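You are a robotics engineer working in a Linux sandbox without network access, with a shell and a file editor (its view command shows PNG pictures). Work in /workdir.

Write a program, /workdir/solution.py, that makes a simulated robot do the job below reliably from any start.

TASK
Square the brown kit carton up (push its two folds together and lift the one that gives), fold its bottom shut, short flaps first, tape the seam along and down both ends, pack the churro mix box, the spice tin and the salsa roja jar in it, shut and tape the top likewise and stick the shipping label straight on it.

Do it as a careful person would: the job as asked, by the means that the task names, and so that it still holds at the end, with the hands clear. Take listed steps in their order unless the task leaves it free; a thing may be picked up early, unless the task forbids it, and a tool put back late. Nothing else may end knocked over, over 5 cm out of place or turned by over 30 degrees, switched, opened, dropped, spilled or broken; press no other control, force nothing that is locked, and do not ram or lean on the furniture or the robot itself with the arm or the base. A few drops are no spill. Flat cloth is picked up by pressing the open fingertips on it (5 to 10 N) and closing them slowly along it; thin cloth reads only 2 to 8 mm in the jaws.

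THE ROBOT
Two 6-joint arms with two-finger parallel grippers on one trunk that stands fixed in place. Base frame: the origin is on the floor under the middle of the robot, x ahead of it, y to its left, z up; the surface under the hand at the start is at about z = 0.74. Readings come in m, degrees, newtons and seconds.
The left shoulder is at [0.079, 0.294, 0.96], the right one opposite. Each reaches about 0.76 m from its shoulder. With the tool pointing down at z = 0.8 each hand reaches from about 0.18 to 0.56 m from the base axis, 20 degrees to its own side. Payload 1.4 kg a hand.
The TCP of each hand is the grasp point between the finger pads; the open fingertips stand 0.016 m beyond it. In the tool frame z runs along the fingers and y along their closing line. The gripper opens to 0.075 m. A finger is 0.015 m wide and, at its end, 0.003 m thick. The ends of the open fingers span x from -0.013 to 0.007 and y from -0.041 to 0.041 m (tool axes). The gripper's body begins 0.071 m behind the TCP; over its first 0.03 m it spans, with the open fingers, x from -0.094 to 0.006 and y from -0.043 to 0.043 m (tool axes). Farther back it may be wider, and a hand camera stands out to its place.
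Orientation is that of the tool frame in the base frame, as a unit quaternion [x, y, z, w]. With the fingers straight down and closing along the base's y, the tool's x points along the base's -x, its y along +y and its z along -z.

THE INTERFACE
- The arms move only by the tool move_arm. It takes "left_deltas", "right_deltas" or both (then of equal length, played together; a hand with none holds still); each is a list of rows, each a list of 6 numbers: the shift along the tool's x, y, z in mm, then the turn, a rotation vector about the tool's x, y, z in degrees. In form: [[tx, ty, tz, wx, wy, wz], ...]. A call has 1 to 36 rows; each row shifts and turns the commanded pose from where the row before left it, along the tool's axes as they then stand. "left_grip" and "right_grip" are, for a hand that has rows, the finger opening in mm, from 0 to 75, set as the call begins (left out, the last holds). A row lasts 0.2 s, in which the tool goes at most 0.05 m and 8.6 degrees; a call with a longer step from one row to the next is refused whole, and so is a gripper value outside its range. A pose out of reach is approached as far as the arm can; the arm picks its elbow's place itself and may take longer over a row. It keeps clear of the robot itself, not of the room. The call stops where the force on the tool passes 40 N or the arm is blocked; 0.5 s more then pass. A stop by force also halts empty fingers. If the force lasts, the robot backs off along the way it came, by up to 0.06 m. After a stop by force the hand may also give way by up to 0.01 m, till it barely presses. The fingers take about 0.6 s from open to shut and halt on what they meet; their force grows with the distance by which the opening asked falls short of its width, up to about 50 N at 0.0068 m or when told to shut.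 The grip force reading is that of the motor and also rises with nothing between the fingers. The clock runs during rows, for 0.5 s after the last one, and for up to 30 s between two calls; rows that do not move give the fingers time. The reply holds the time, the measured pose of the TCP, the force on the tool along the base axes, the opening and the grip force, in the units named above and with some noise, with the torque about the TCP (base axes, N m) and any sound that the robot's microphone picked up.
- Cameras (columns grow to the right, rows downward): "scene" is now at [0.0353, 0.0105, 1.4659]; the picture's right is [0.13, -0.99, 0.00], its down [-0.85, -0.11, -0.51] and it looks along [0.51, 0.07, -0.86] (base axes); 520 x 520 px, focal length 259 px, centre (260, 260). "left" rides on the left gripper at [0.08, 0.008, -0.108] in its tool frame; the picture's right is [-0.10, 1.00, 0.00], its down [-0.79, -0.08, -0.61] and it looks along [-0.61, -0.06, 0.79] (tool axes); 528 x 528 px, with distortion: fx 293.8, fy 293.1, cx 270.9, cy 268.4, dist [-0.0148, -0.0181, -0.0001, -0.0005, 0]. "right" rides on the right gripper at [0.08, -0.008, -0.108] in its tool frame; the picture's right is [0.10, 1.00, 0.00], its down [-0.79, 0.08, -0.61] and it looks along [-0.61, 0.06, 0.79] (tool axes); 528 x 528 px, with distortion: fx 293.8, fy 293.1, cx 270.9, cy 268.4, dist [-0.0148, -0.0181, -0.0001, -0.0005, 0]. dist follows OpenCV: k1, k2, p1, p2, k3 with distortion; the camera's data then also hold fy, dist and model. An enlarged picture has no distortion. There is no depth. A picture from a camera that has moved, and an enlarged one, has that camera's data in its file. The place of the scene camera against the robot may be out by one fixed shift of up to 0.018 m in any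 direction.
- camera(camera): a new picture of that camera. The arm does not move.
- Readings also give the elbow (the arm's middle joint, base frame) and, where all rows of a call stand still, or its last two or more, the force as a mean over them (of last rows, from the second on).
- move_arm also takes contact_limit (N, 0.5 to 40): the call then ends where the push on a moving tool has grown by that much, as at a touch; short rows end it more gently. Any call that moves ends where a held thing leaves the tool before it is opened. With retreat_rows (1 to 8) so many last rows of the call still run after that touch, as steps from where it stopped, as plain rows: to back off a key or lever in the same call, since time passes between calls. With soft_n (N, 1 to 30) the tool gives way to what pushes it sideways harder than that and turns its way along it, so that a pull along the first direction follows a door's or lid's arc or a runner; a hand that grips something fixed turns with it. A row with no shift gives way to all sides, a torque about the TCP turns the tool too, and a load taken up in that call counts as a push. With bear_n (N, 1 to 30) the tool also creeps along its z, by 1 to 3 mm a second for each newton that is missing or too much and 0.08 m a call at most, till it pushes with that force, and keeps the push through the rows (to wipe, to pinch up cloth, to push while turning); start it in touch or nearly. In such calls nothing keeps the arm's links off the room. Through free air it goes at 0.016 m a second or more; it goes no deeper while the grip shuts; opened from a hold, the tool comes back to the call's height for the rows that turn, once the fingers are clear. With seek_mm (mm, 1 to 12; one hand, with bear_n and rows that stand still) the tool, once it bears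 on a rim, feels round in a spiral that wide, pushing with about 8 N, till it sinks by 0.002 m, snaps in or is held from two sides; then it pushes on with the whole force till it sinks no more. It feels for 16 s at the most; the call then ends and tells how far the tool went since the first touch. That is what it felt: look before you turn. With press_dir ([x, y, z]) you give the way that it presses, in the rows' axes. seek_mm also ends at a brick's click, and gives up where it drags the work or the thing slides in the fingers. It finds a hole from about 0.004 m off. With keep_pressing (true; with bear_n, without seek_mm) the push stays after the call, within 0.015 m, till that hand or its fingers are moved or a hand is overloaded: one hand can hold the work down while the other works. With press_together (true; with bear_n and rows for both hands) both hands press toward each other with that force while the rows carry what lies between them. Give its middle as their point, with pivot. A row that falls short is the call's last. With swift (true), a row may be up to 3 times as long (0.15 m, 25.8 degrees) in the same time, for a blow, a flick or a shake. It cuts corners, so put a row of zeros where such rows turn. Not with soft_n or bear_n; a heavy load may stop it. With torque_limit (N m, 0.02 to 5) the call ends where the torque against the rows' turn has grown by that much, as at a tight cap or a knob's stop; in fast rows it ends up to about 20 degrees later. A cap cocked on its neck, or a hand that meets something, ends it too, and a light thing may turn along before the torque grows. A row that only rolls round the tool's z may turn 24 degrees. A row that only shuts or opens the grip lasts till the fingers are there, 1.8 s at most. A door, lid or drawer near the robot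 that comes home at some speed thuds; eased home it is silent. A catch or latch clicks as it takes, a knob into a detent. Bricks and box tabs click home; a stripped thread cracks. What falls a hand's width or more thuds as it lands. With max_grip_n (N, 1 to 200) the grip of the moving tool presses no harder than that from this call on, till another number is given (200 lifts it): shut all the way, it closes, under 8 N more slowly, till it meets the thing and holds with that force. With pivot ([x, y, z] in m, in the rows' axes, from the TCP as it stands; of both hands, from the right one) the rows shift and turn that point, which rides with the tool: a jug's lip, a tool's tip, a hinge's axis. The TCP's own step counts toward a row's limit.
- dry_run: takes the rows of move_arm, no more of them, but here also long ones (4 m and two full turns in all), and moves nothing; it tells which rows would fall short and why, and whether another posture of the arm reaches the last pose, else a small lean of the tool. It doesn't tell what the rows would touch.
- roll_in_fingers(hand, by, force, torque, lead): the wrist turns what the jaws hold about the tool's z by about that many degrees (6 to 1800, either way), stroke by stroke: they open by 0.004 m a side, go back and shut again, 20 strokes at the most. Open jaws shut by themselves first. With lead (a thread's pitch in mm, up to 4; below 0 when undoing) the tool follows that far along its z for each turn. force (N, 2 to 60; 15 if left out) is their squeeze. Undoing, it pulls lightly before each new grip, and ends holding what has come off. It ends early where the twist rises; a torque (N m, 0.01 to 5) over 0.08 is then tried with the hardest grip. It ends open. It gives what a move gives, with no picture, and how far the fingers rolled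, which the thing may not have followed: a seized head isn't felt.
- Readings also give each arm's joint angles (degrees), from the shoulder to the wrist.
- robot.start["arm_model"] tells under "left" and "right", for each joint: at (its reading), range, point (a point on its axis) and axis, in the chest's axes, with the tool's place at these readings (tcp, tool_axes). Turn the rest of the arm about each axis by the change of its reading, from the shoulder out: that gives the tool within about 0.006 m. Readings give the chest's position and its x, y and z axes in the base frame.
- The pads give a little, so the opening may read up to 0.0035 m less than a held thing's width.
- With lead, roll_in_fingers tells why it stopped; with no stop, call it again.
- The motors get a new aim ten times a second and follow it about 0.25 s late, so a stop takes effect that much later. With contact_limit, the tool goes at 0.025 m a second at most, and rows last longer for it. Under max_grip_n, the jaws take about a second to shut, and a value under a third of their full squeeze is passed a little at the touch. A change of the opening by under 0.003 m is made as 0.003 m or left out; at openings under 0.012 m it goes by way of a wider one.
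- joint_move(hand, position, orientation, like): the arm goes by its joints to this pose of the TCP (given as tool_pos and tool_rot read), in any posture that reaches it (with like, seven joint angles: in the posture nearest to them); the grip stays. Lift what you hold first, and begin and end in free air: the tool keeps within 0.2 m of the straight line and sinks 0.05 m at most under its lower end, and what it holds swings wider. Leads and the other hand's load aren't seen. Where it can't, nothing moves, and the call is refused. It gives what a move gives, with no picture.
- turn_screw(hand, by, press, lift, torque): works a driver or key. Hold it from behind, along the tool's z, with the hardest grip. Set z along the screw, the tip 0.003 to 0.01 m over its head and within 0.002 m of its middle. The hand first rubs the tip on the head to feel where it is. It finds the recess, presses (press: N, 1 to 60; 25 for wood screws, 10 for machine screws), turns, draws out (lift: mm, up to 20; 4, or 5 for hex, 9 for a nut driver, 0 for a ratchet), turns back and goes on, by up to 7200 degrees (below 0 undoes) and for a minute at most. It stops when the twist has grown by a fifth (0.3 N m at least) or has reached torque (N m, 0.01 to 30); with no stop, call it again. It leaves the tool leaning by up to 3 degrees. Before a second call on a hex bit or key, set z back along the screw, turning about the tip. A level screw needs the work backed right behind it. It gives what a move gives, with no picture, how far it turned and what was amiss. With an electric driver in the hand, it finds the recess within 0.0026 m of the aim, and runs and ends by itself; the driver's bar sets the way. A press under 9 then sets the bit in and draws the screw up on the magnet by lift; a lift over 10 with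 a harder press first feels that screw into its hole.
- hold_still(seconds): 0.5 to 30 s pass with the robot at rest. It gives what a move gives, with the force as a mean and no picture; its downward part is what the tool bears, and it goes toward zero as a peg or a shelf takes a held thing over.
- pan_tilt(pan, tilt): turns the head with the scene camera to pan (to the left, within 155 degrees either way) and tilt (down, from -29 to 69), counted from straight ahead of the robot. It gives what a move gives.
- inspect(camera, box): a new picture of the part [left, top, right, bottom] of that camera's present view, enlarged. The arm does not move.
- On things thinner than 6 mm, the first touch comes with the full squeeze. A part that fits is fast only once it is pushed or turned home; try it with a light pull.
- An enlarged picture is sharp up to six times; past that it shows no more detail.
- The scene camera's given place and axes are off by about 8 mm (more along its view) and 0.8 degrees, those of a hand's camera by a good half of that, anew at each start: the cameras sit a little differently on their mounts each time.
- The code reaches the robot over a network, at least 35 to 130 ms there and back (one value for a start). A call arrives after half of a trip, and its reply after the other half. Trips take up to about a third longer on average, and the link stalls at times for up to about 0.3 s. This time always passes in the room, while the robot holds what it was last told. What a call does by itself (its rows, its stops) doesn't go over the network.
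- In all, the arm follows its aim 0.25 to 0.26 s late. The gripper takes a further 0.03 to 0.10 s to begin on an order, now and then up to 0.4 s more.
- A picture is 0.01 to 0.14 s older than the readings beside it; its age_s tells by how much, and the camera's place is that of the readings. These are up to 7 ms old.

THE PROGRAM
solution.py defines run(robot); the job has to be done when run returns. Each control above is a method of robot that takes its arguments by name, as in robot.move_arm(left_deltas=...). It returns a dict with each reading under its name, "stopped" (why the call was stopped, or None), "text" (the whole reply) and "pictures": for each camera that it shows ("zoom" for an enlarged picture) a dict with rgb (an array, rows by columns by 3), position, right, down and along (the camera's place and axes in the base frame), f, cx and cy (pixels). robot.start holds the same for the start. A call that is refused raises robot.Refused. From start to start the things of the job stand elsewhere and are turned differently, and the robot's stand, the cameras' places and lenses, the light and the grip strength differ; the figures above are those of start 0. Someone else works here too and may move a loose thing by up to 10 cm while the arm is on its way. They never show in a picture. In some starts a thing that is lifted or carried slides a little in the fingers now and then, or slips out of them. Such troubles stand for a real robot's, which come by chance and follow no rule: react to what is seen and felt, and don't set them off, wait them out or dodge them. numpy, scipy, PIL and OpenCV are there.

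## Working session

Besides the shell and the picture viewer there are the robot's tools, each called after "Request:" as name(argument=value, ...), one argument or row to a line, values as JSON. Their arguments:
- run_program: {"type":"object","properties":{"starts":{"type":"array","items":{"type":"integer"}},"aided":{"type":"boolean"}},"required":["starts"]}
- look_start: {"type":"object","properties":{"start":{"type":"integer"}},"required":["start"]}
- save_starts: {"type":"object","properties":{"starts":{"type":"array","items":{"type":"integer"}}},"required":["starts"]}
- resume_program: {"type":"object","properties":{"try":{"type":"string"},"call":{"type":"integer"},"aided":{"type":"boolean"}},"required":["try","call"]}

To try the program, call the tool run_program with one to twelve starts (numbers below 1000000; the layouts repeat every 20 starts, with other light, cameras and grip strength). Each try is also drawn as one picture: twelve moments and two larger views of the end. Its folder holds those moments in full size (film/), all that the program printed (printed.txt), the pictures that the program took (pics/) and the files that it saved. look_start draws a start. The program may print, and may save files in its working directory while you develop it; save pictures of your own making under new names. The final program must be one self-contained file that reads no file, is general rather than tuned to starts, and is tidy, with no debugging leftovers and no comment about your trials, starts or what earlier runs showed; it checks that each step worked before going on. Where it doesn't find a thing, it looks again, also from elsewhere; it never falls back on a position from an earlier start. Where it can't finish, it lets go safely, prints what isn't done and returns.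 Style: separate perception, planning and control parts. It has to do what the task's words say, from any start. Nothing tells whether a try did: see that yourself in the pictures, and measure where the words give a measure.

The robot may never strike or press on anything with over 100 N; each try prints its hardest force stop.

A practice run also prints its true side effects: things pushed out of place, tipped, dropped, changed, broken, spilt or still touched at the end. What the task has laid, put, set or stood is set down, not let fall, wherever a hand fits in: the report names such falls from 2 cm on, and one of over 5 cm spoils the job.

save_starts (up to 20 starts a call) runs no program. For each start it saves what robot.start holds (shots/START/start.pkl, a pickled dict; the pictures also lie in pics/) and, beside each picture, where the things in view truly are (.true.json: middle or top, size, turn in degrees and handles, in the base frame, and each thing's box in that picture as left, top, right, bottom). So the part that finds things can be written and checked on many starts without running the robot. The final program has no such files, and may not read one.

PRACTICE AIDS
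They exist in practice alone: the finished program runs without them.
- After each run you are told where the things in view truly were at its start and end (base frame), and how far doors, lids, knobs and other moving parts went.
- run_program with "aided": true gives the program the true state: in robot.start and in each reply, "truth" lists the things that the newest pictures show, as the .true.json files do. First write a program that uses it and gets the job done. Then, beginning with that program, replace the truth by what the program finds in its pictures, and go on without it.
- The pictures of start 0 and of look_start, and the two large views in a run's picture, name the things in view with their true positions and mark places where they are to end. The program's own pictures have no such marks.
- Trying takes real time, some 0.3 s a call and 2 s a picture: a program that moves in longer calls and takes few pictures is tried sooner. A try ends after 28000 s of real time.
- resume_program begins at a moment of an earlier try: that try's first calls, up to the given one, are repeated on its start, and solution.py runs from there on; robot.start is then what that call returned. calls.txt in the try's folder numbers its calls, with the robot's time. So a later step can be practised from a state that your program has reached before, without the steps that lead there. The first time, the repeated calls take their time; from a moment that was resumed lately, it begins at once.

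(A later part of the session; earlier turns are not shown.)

View /workdir/m_end.png

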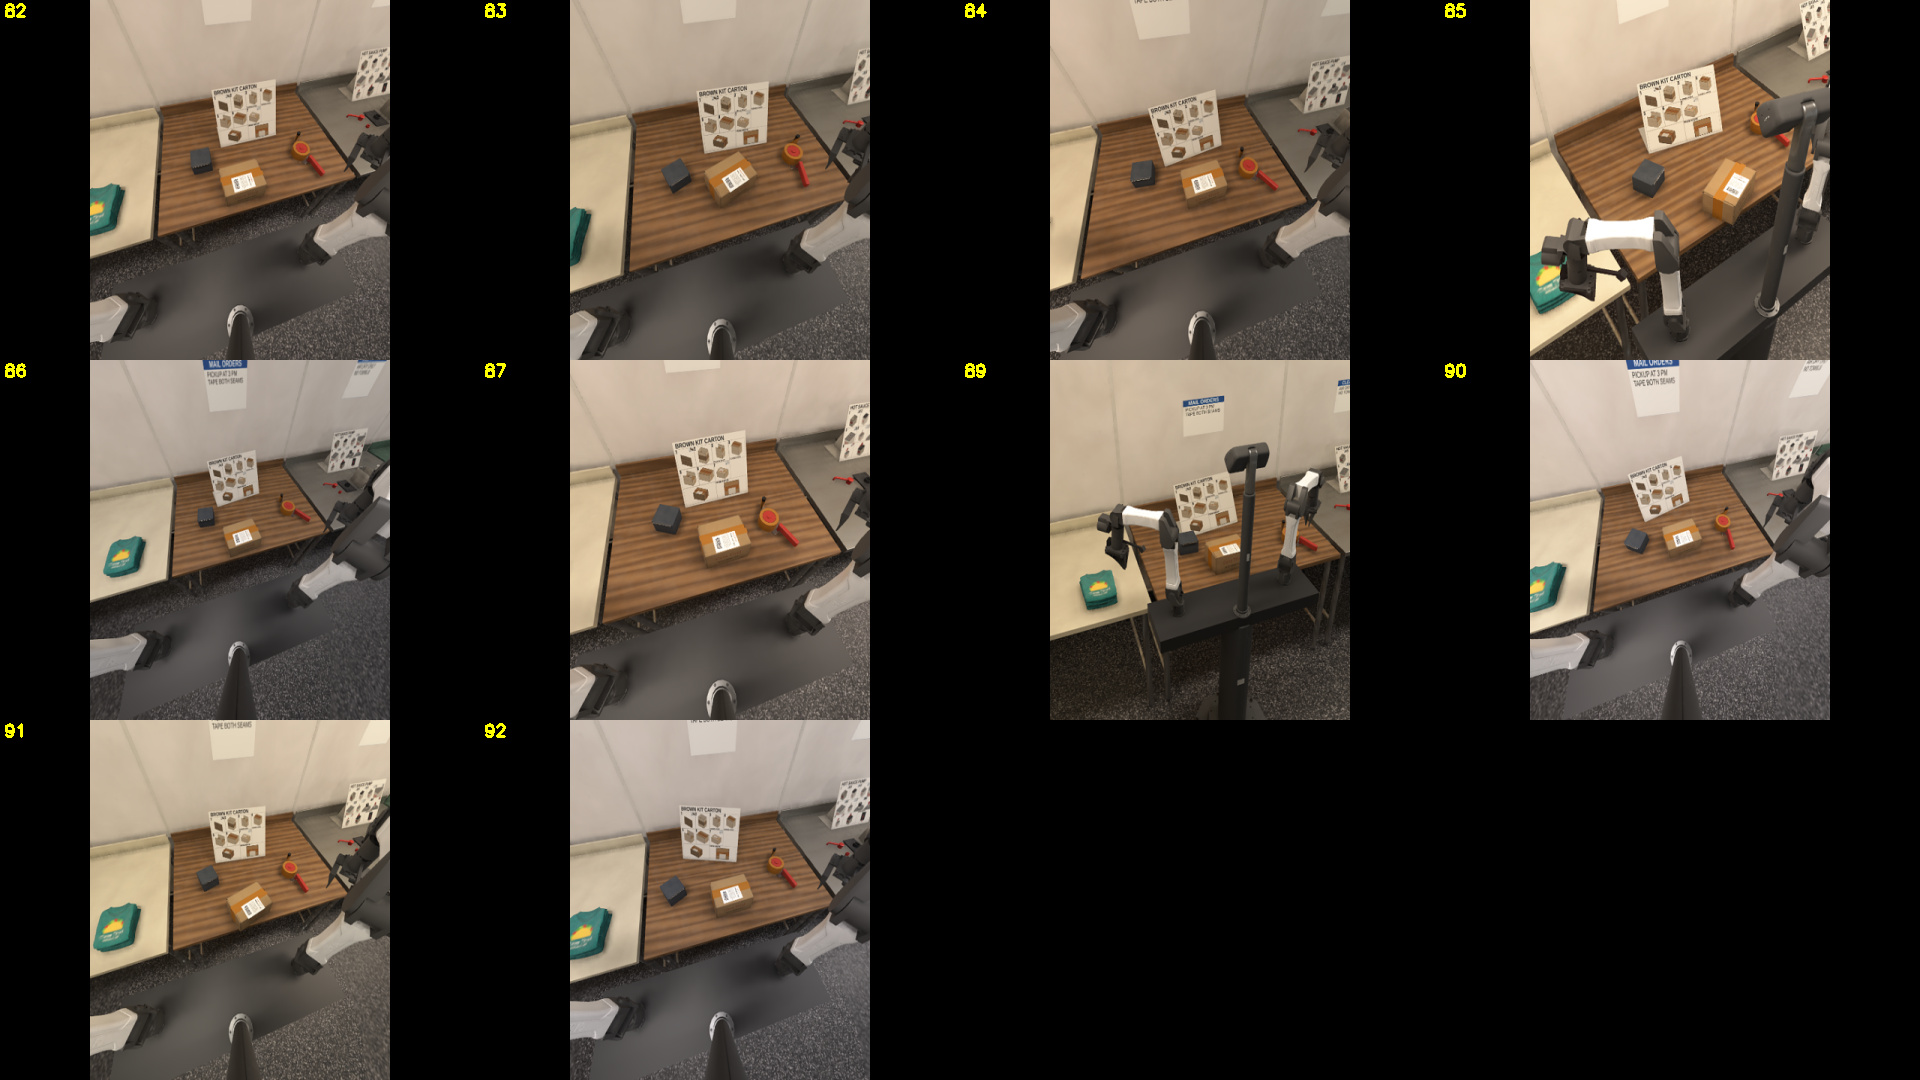

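View /workdir/m_mid.png

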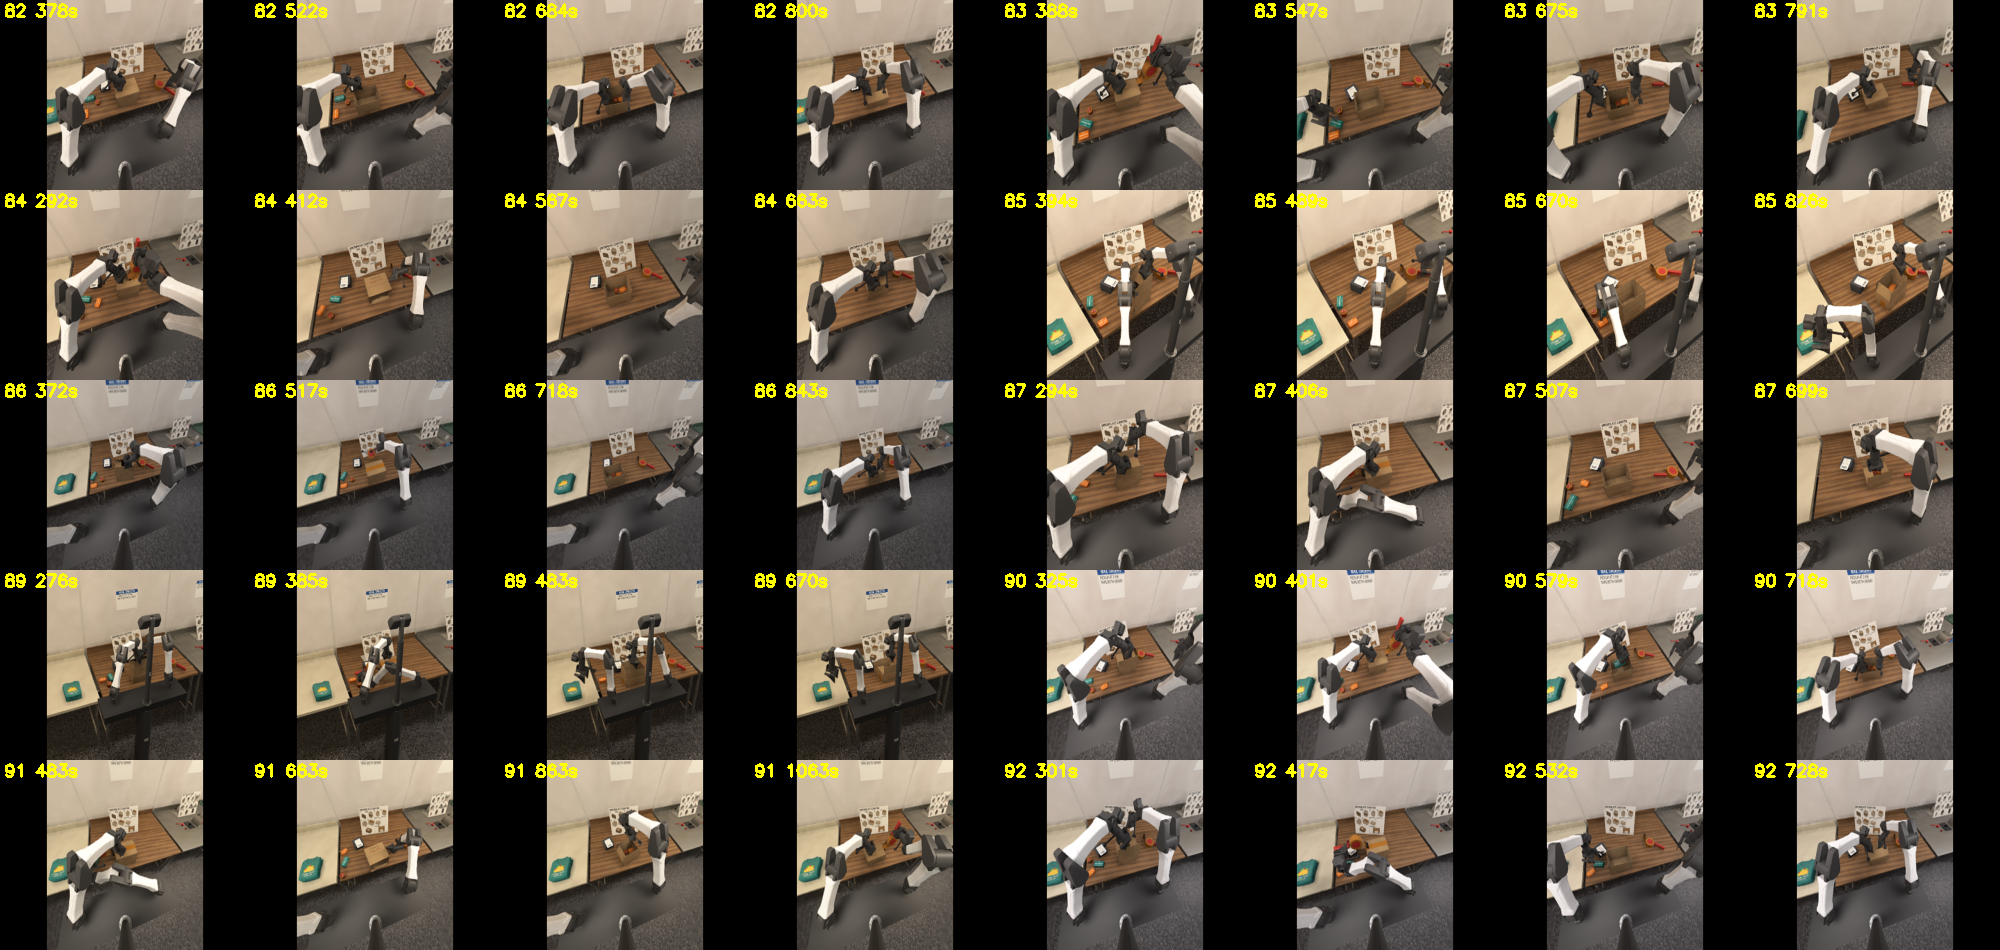

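```bash
cd /workdir; for d in runs/072_start8[2-79] runs/072_start9[01] runs/073_start92; do cmp -s $d/solution.py solution.py && echo "$d same $(grep -c 'Trying again' $d/printed.txt) retries; $(grep -c -E 'bare|askew|Stopped because|Could not' $d/printed.txt) warnings"; done; ls runs/072_start84/pics | grep png | tr '\n' ' '; echo; head -5 runs/072_start84/calls.txt; sed -n 3235,3300p solution.py
```

```text
runs/072_start82 same 3 retries; 0 warnings
runs/072_start83 same 2 retries; 0 warnings
runs/072_start84 same 0 retries; 0 warnings
runs/072_start85 same 1 retries; 0 warnings
runs/072_start86 same 2 retries; 0 warnings
runs/072_start87 same 0 retries; 0 warnings
runs/072_start89 same 0 retries; 0 warnings
runs/072_start90 same 0 retries; 0 warnings
runs/072_start91 same 3 retries; 0 warnings
runs/073_start92 same 3 retries; 0 warnings
000_left.png 000_right.png 000_scene.png 002_scene.png 004_zoom.png 005_zoom.png 006_zoom.png 009_left.png 010_right.png 012_left.png 013_right.png 015_left.png 016_right.png 019_left.png 020_right.png 022_left.png 024_right.png 029_right.png 034_right.png 041_right.png 045_zoom.png 050_zoom.png 054_zoom.png 066_zoom.png 072_zoom.png 079_zoom.png 084_zoom.png 093_zoom.png 096_zoom.png 104_zoom.png 108_zoom.png 119_zoom.png 124_zoom.png 131_zoom.png 134_zoom.png 163_zoom.png 168_right.png 171_right.png 177_right.png 178_zoom.png 220_right.png 228_right.png 230_zoom.png 231_zoom.png 236_left.png 245_left.png 249_zoom.png 253_zoom.png 258_zoom.png 265_zoom.png 267_zoom.png 273_zoom.png 279_left.png 283_zoom.png 285_zoom.png 296_left.png 300_zoom.png 302_zoom.png 313_left.png 315_zoom.png 316_zoom.png 317_zoom.png 320_left.png 324_left.png 328_zoom.png 330_zoom.png 340_zoom.png 347_zoom.png 349_zoom.png 357_zoom.png 360_zoom.png 373_zoom.png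 378_zoom.png 384_zoom.png 387_zoom.png 431_zoom.png 436_right.png 439_right.png 444_right.png 445_zoom.png 485_right.png 492_right.png 494_zoom.png 495_zoom.png 496_zoom.png 499_left.png 506_left.png 508_zoom.png 509_zoom.png 530_zoom.png 531_zoom.png 535_right.png 539_right.png 545_right.png 
1 1.4 s pan_tilt
2 1.5 s camera
3 3.5 s move_arm
4 3.6 s inspect
5 3.7 s inspect
        """Rolls one of the four parts of the tape on; a part that was done before makes no sound, but for its gaps."""
        if not self.rig.aims[RIGHT].force.any():
            roller.land(*places[0])
        roller.roll(places, lambda start, end: part >= self.taped or any(start + .022 < gap < end + .012 for gap in self.gaps))
        self.taped = max(self.taped, part + 1)
        self.note_carton(roller.carton)

    def tape(self):
        """Runs one strip up the right wall, along the seam and down the left wall, and cuts it."""
        self.prepare_taping()
        (wall, first_half, second_half), lid = TAPE_WAY, self.carton.lid
        last, hold = planned(*plan_taping(self.carton, self.room.without("carton")), "hold the carton against the roller")
        whole = self.taped < 2 or min(self.gaps, default=0) < second_half[0][0]
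        rig, roller = self.rig, self.bring_gun((first_half if whole else second_half)[0])
        if self.taped < 2:
            roller.feel(*first_half[0])
            roller.glide((*first_half[0], .014), (-END - BEND / 2, 106, .025), (-END - BEND, 110, .028), (*wall[0], .025), (*wall[0], .01))
            self.lay(roller, 0, wall)
            roller.glide(wall[-1], (-END - BEND, 110, .01), (-END - BEND / 2, 106, .014), (*first_half[0], .012))
        if whole:
            self.lay(roller, 1, first_half)
        if not rig.idle(LEFT):
            self.lift_left()
        self.lay(roller, 2, second_half)
        hold = Aim(self.carton.lid @ inv(lid) @ hold.T, hold.force)
        roller.glide(second_half[-1], (END, last, .012), (END + BEND / 2, last, .02), (END + BEND, last, .022))
        rig.travel({LEFT: shifted(hold.T, .03 * Z)}, {LEFT: 0})
        rig.stroke({LEFT: [hold.T, Aim(hold.T, hold.force * Z), hold]})
        roller.glide((END + BEND, last, .03), (BRINK, last, .025), (BRINK, last, .006))
        self.lay(roller, 3, [(BRINK, last), (TAIL, last)])
        roller.glide((TAIL, last), (TAIL + .01, last, .008))
        self.lift_left()
        roller.glide(*CUTTING)
        self.put(RIGHT, self.poses[GUN])

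    def lift_left(self):
        self.rig.lift_off(LEFT)
        self.rest(LEFT)

    def seal(self):
        """Folds the upper end shut, short flaps first, and tapes it; gaps in the tape are gone over again."""
        if self.taped < 4:
            self.stage_gun()
            self.fold_short_flaps()
            self.tape()
        while not self.tape_is_whole() and self.mendings < 3:
            self.mendings += 1
            self.tape()
        if len(self.gaps):
            print("A part of the seam has stayed bare.")
        self.taped, self.creased, self.gaps, self.mendings = 0, False, [], 0

    def tape_is_whole(self):
        self.rest(*HANDS)
        self.see_carton(self.carton.but(long=SPRUNG))
        if self.carton.long.min() < 80:
            self.taped = 0
            raise Failure("the tape does not hold the flaps")
        self.gaps = find_gaps(self.rig.view("scene", apply(self.carton.lid, CORNERS * [.16, .12, .02])), self.carton)
        return not len(self.gaps)

    # ---- packing and labelling ----

    def pick_for_packing(self, name, beside):
        """Picks one of the goods up with a grasp that leaves room in the carton, after laying it handier if need be."""
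        (grips, rooms), tight = plan_packing_grasps(self.carton, name, beside), False
```

```bash
cd /workdir; python - <<'E'
import cv2,numpy as np,glob,os
runs=[d for d in sorted(glob.glob('runs/07[23]_start*')) if glob.glob(d+'/film/11_*')]
def tile(p,t,S=320):
    im=cv2.imread(p);k=S/max(im.shape[:2]);im=cv2.resize(im,None,fx=k,fy=k,interpolation=cv2.INTER_AREA)
    o=np.zeros((S,S,3),np.uint8);o[:im.shape[0],:im.shape[1]]=im[:S,:S];cv2.putText(o,t,(4,16),0,.55,(0,255,255),2);return o
ims=[]
for d in runs:
    n=d.split('start')[1]
    P=[(int(os.path.basename(p)[:3]),os.path.basename(p)[4:-4],p) for p in sorted(glob.glob(d+'/pics/*.png'))]
    N=P[-1][0]
    pairs=[i+2 for i in range(len(P)-2) if P[i][1]=='right' and P[i+1][1]==P[i+2][1]=='zoom' and P[i+2][0]==P[i+1][0]+1 and P[i][0]>.28*N]
    bottom=[i for i in pairs if P[i][0]<.62*N]
    b=bottom[-1] if bottom else pairs[0]
    left=[i for i in range(b,len(P)) if P[i][1]=='left' and P[i][0]<.85*N]
    g=next(i for i in range(left[-1],len(P)) if P[i][1]=='zoom')
    g=g+1 if P[g+1][1]=='zoom' else g
    e=[i for i in range(len(P)) if P[i][1]=='zoom'][-1]
    print(n,[P[i][0] for i in pairs],P[b][0],P[g][0],P[e][0])
    ims+=[tile(P[i][2],f'{n} {t} {P[i][0]}') for i,t in((b,'bottom'),(g,'packed'),(e,'end'))]
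cv2.imwrite('m_chk.png',np.vstack([np.hstack(ims[k:k+6]) for k in range(0,len(ims),6)]))
E
```

```text
82 [313, 611] 313 373 646
83 [325, 523, 634, 681] 325 403 683
84 [231, 495] 231 330 531
85 [354, 613, 662, 687] 354 441 688
86 [312, 611] 312 401 646
87 [258, 481] 258 331 514
89 [258, 492] 258 332 527
90 [309, 554] 309 380 586
91 [337, 417, 757, 835] 417 487 876
92 [325, 576] 325 418 620
```

View /workdir/m_chk.png

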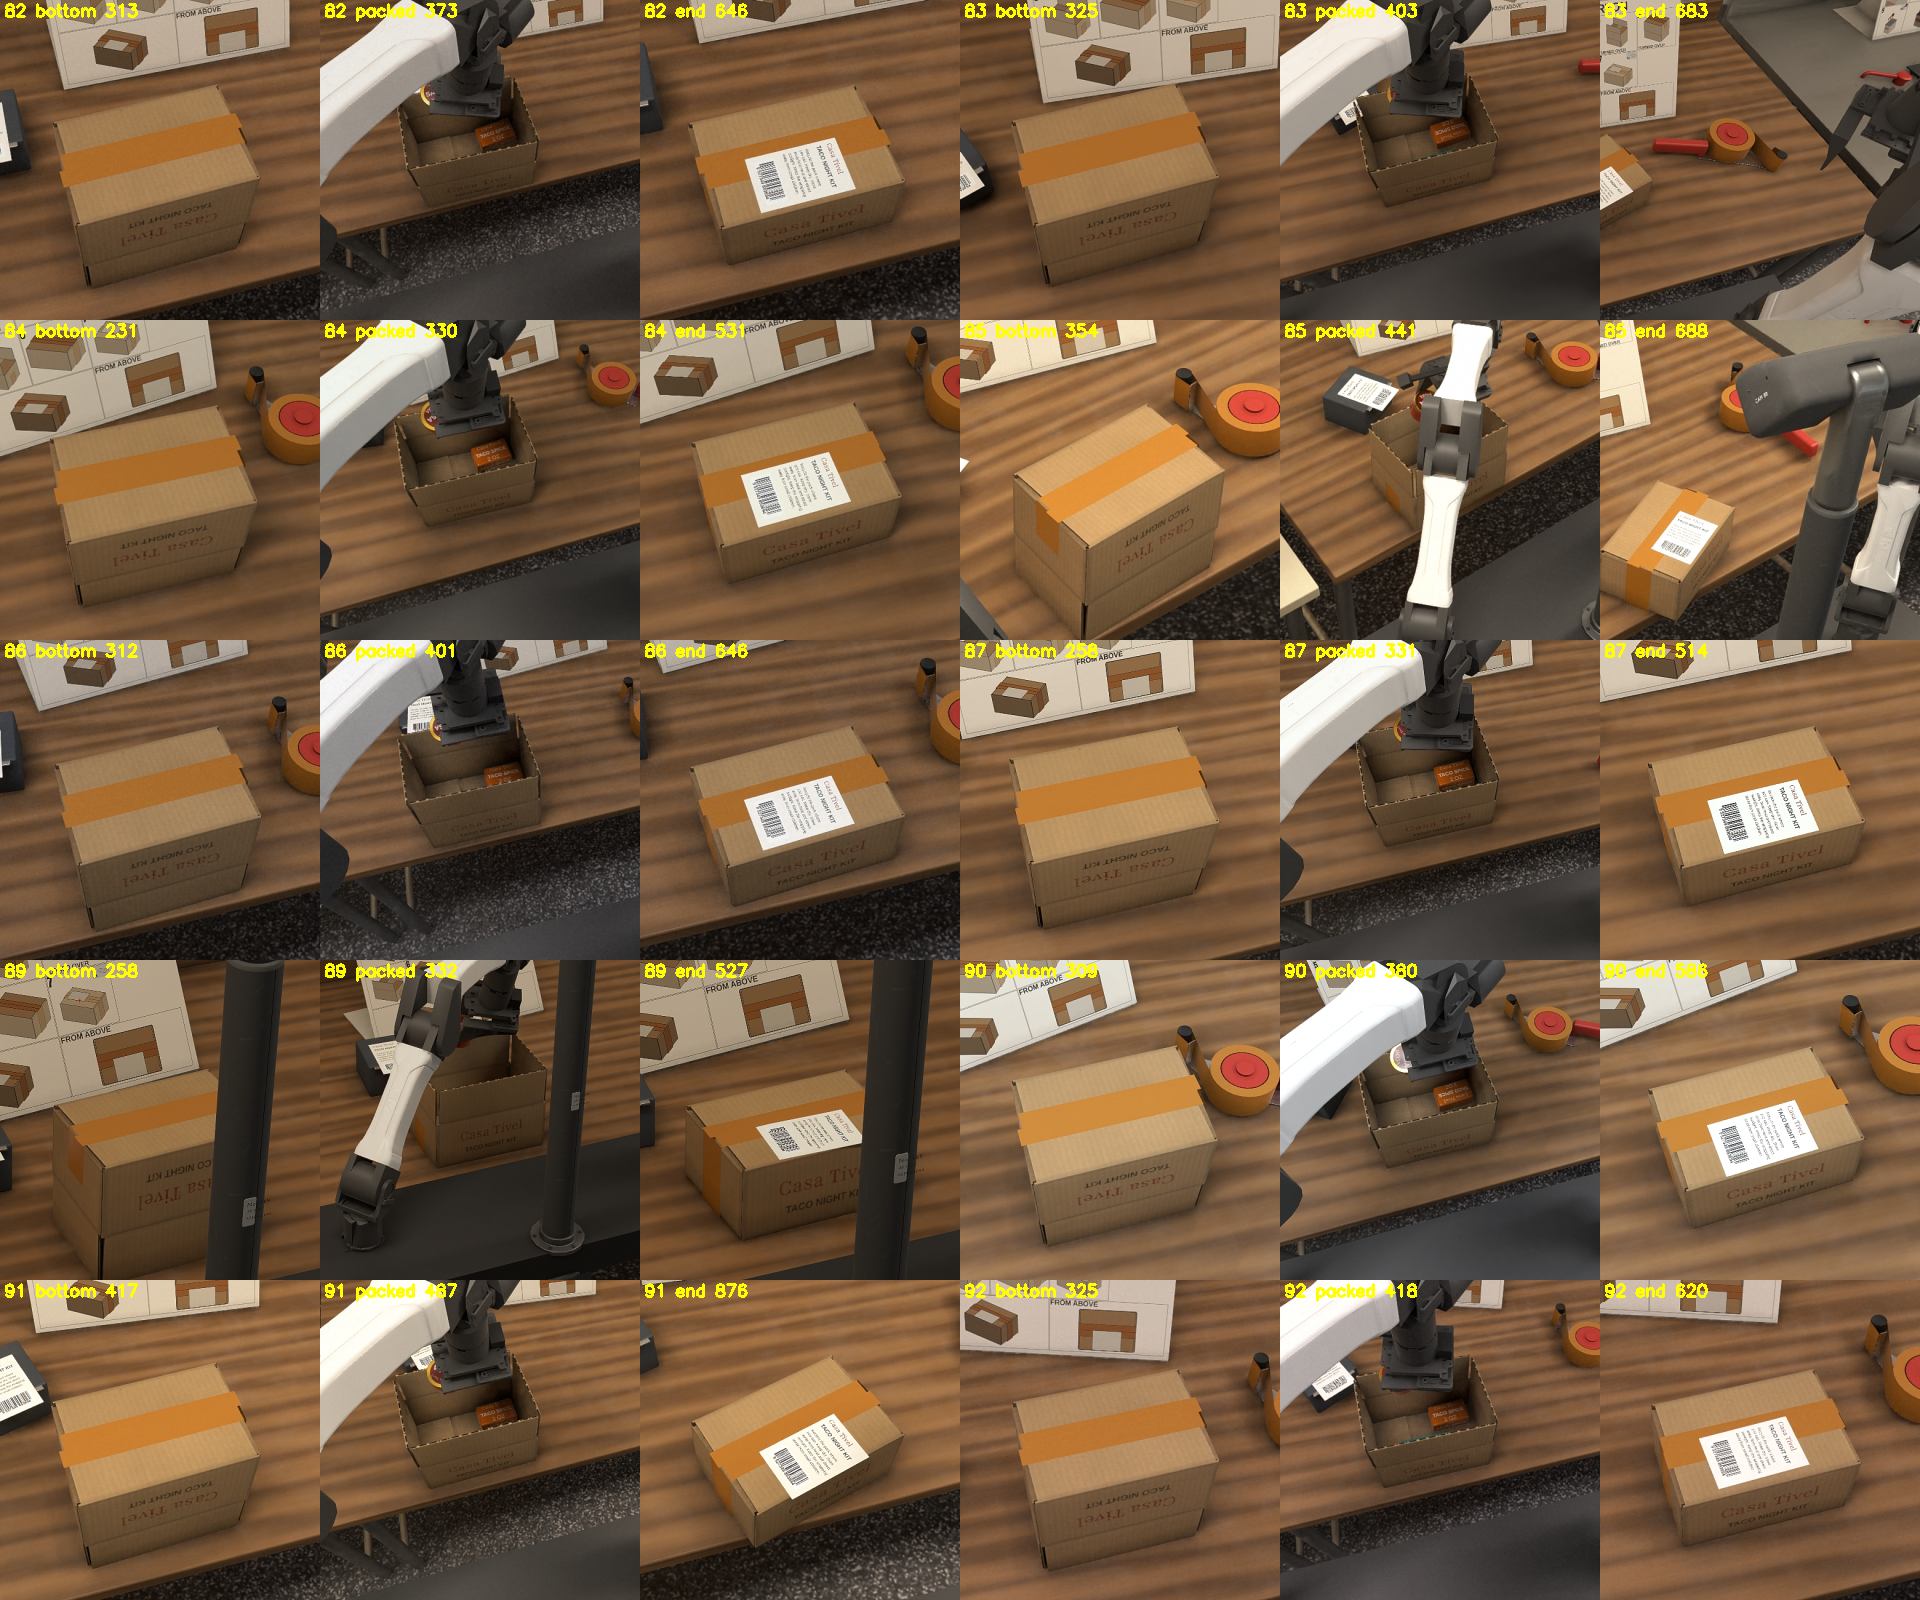

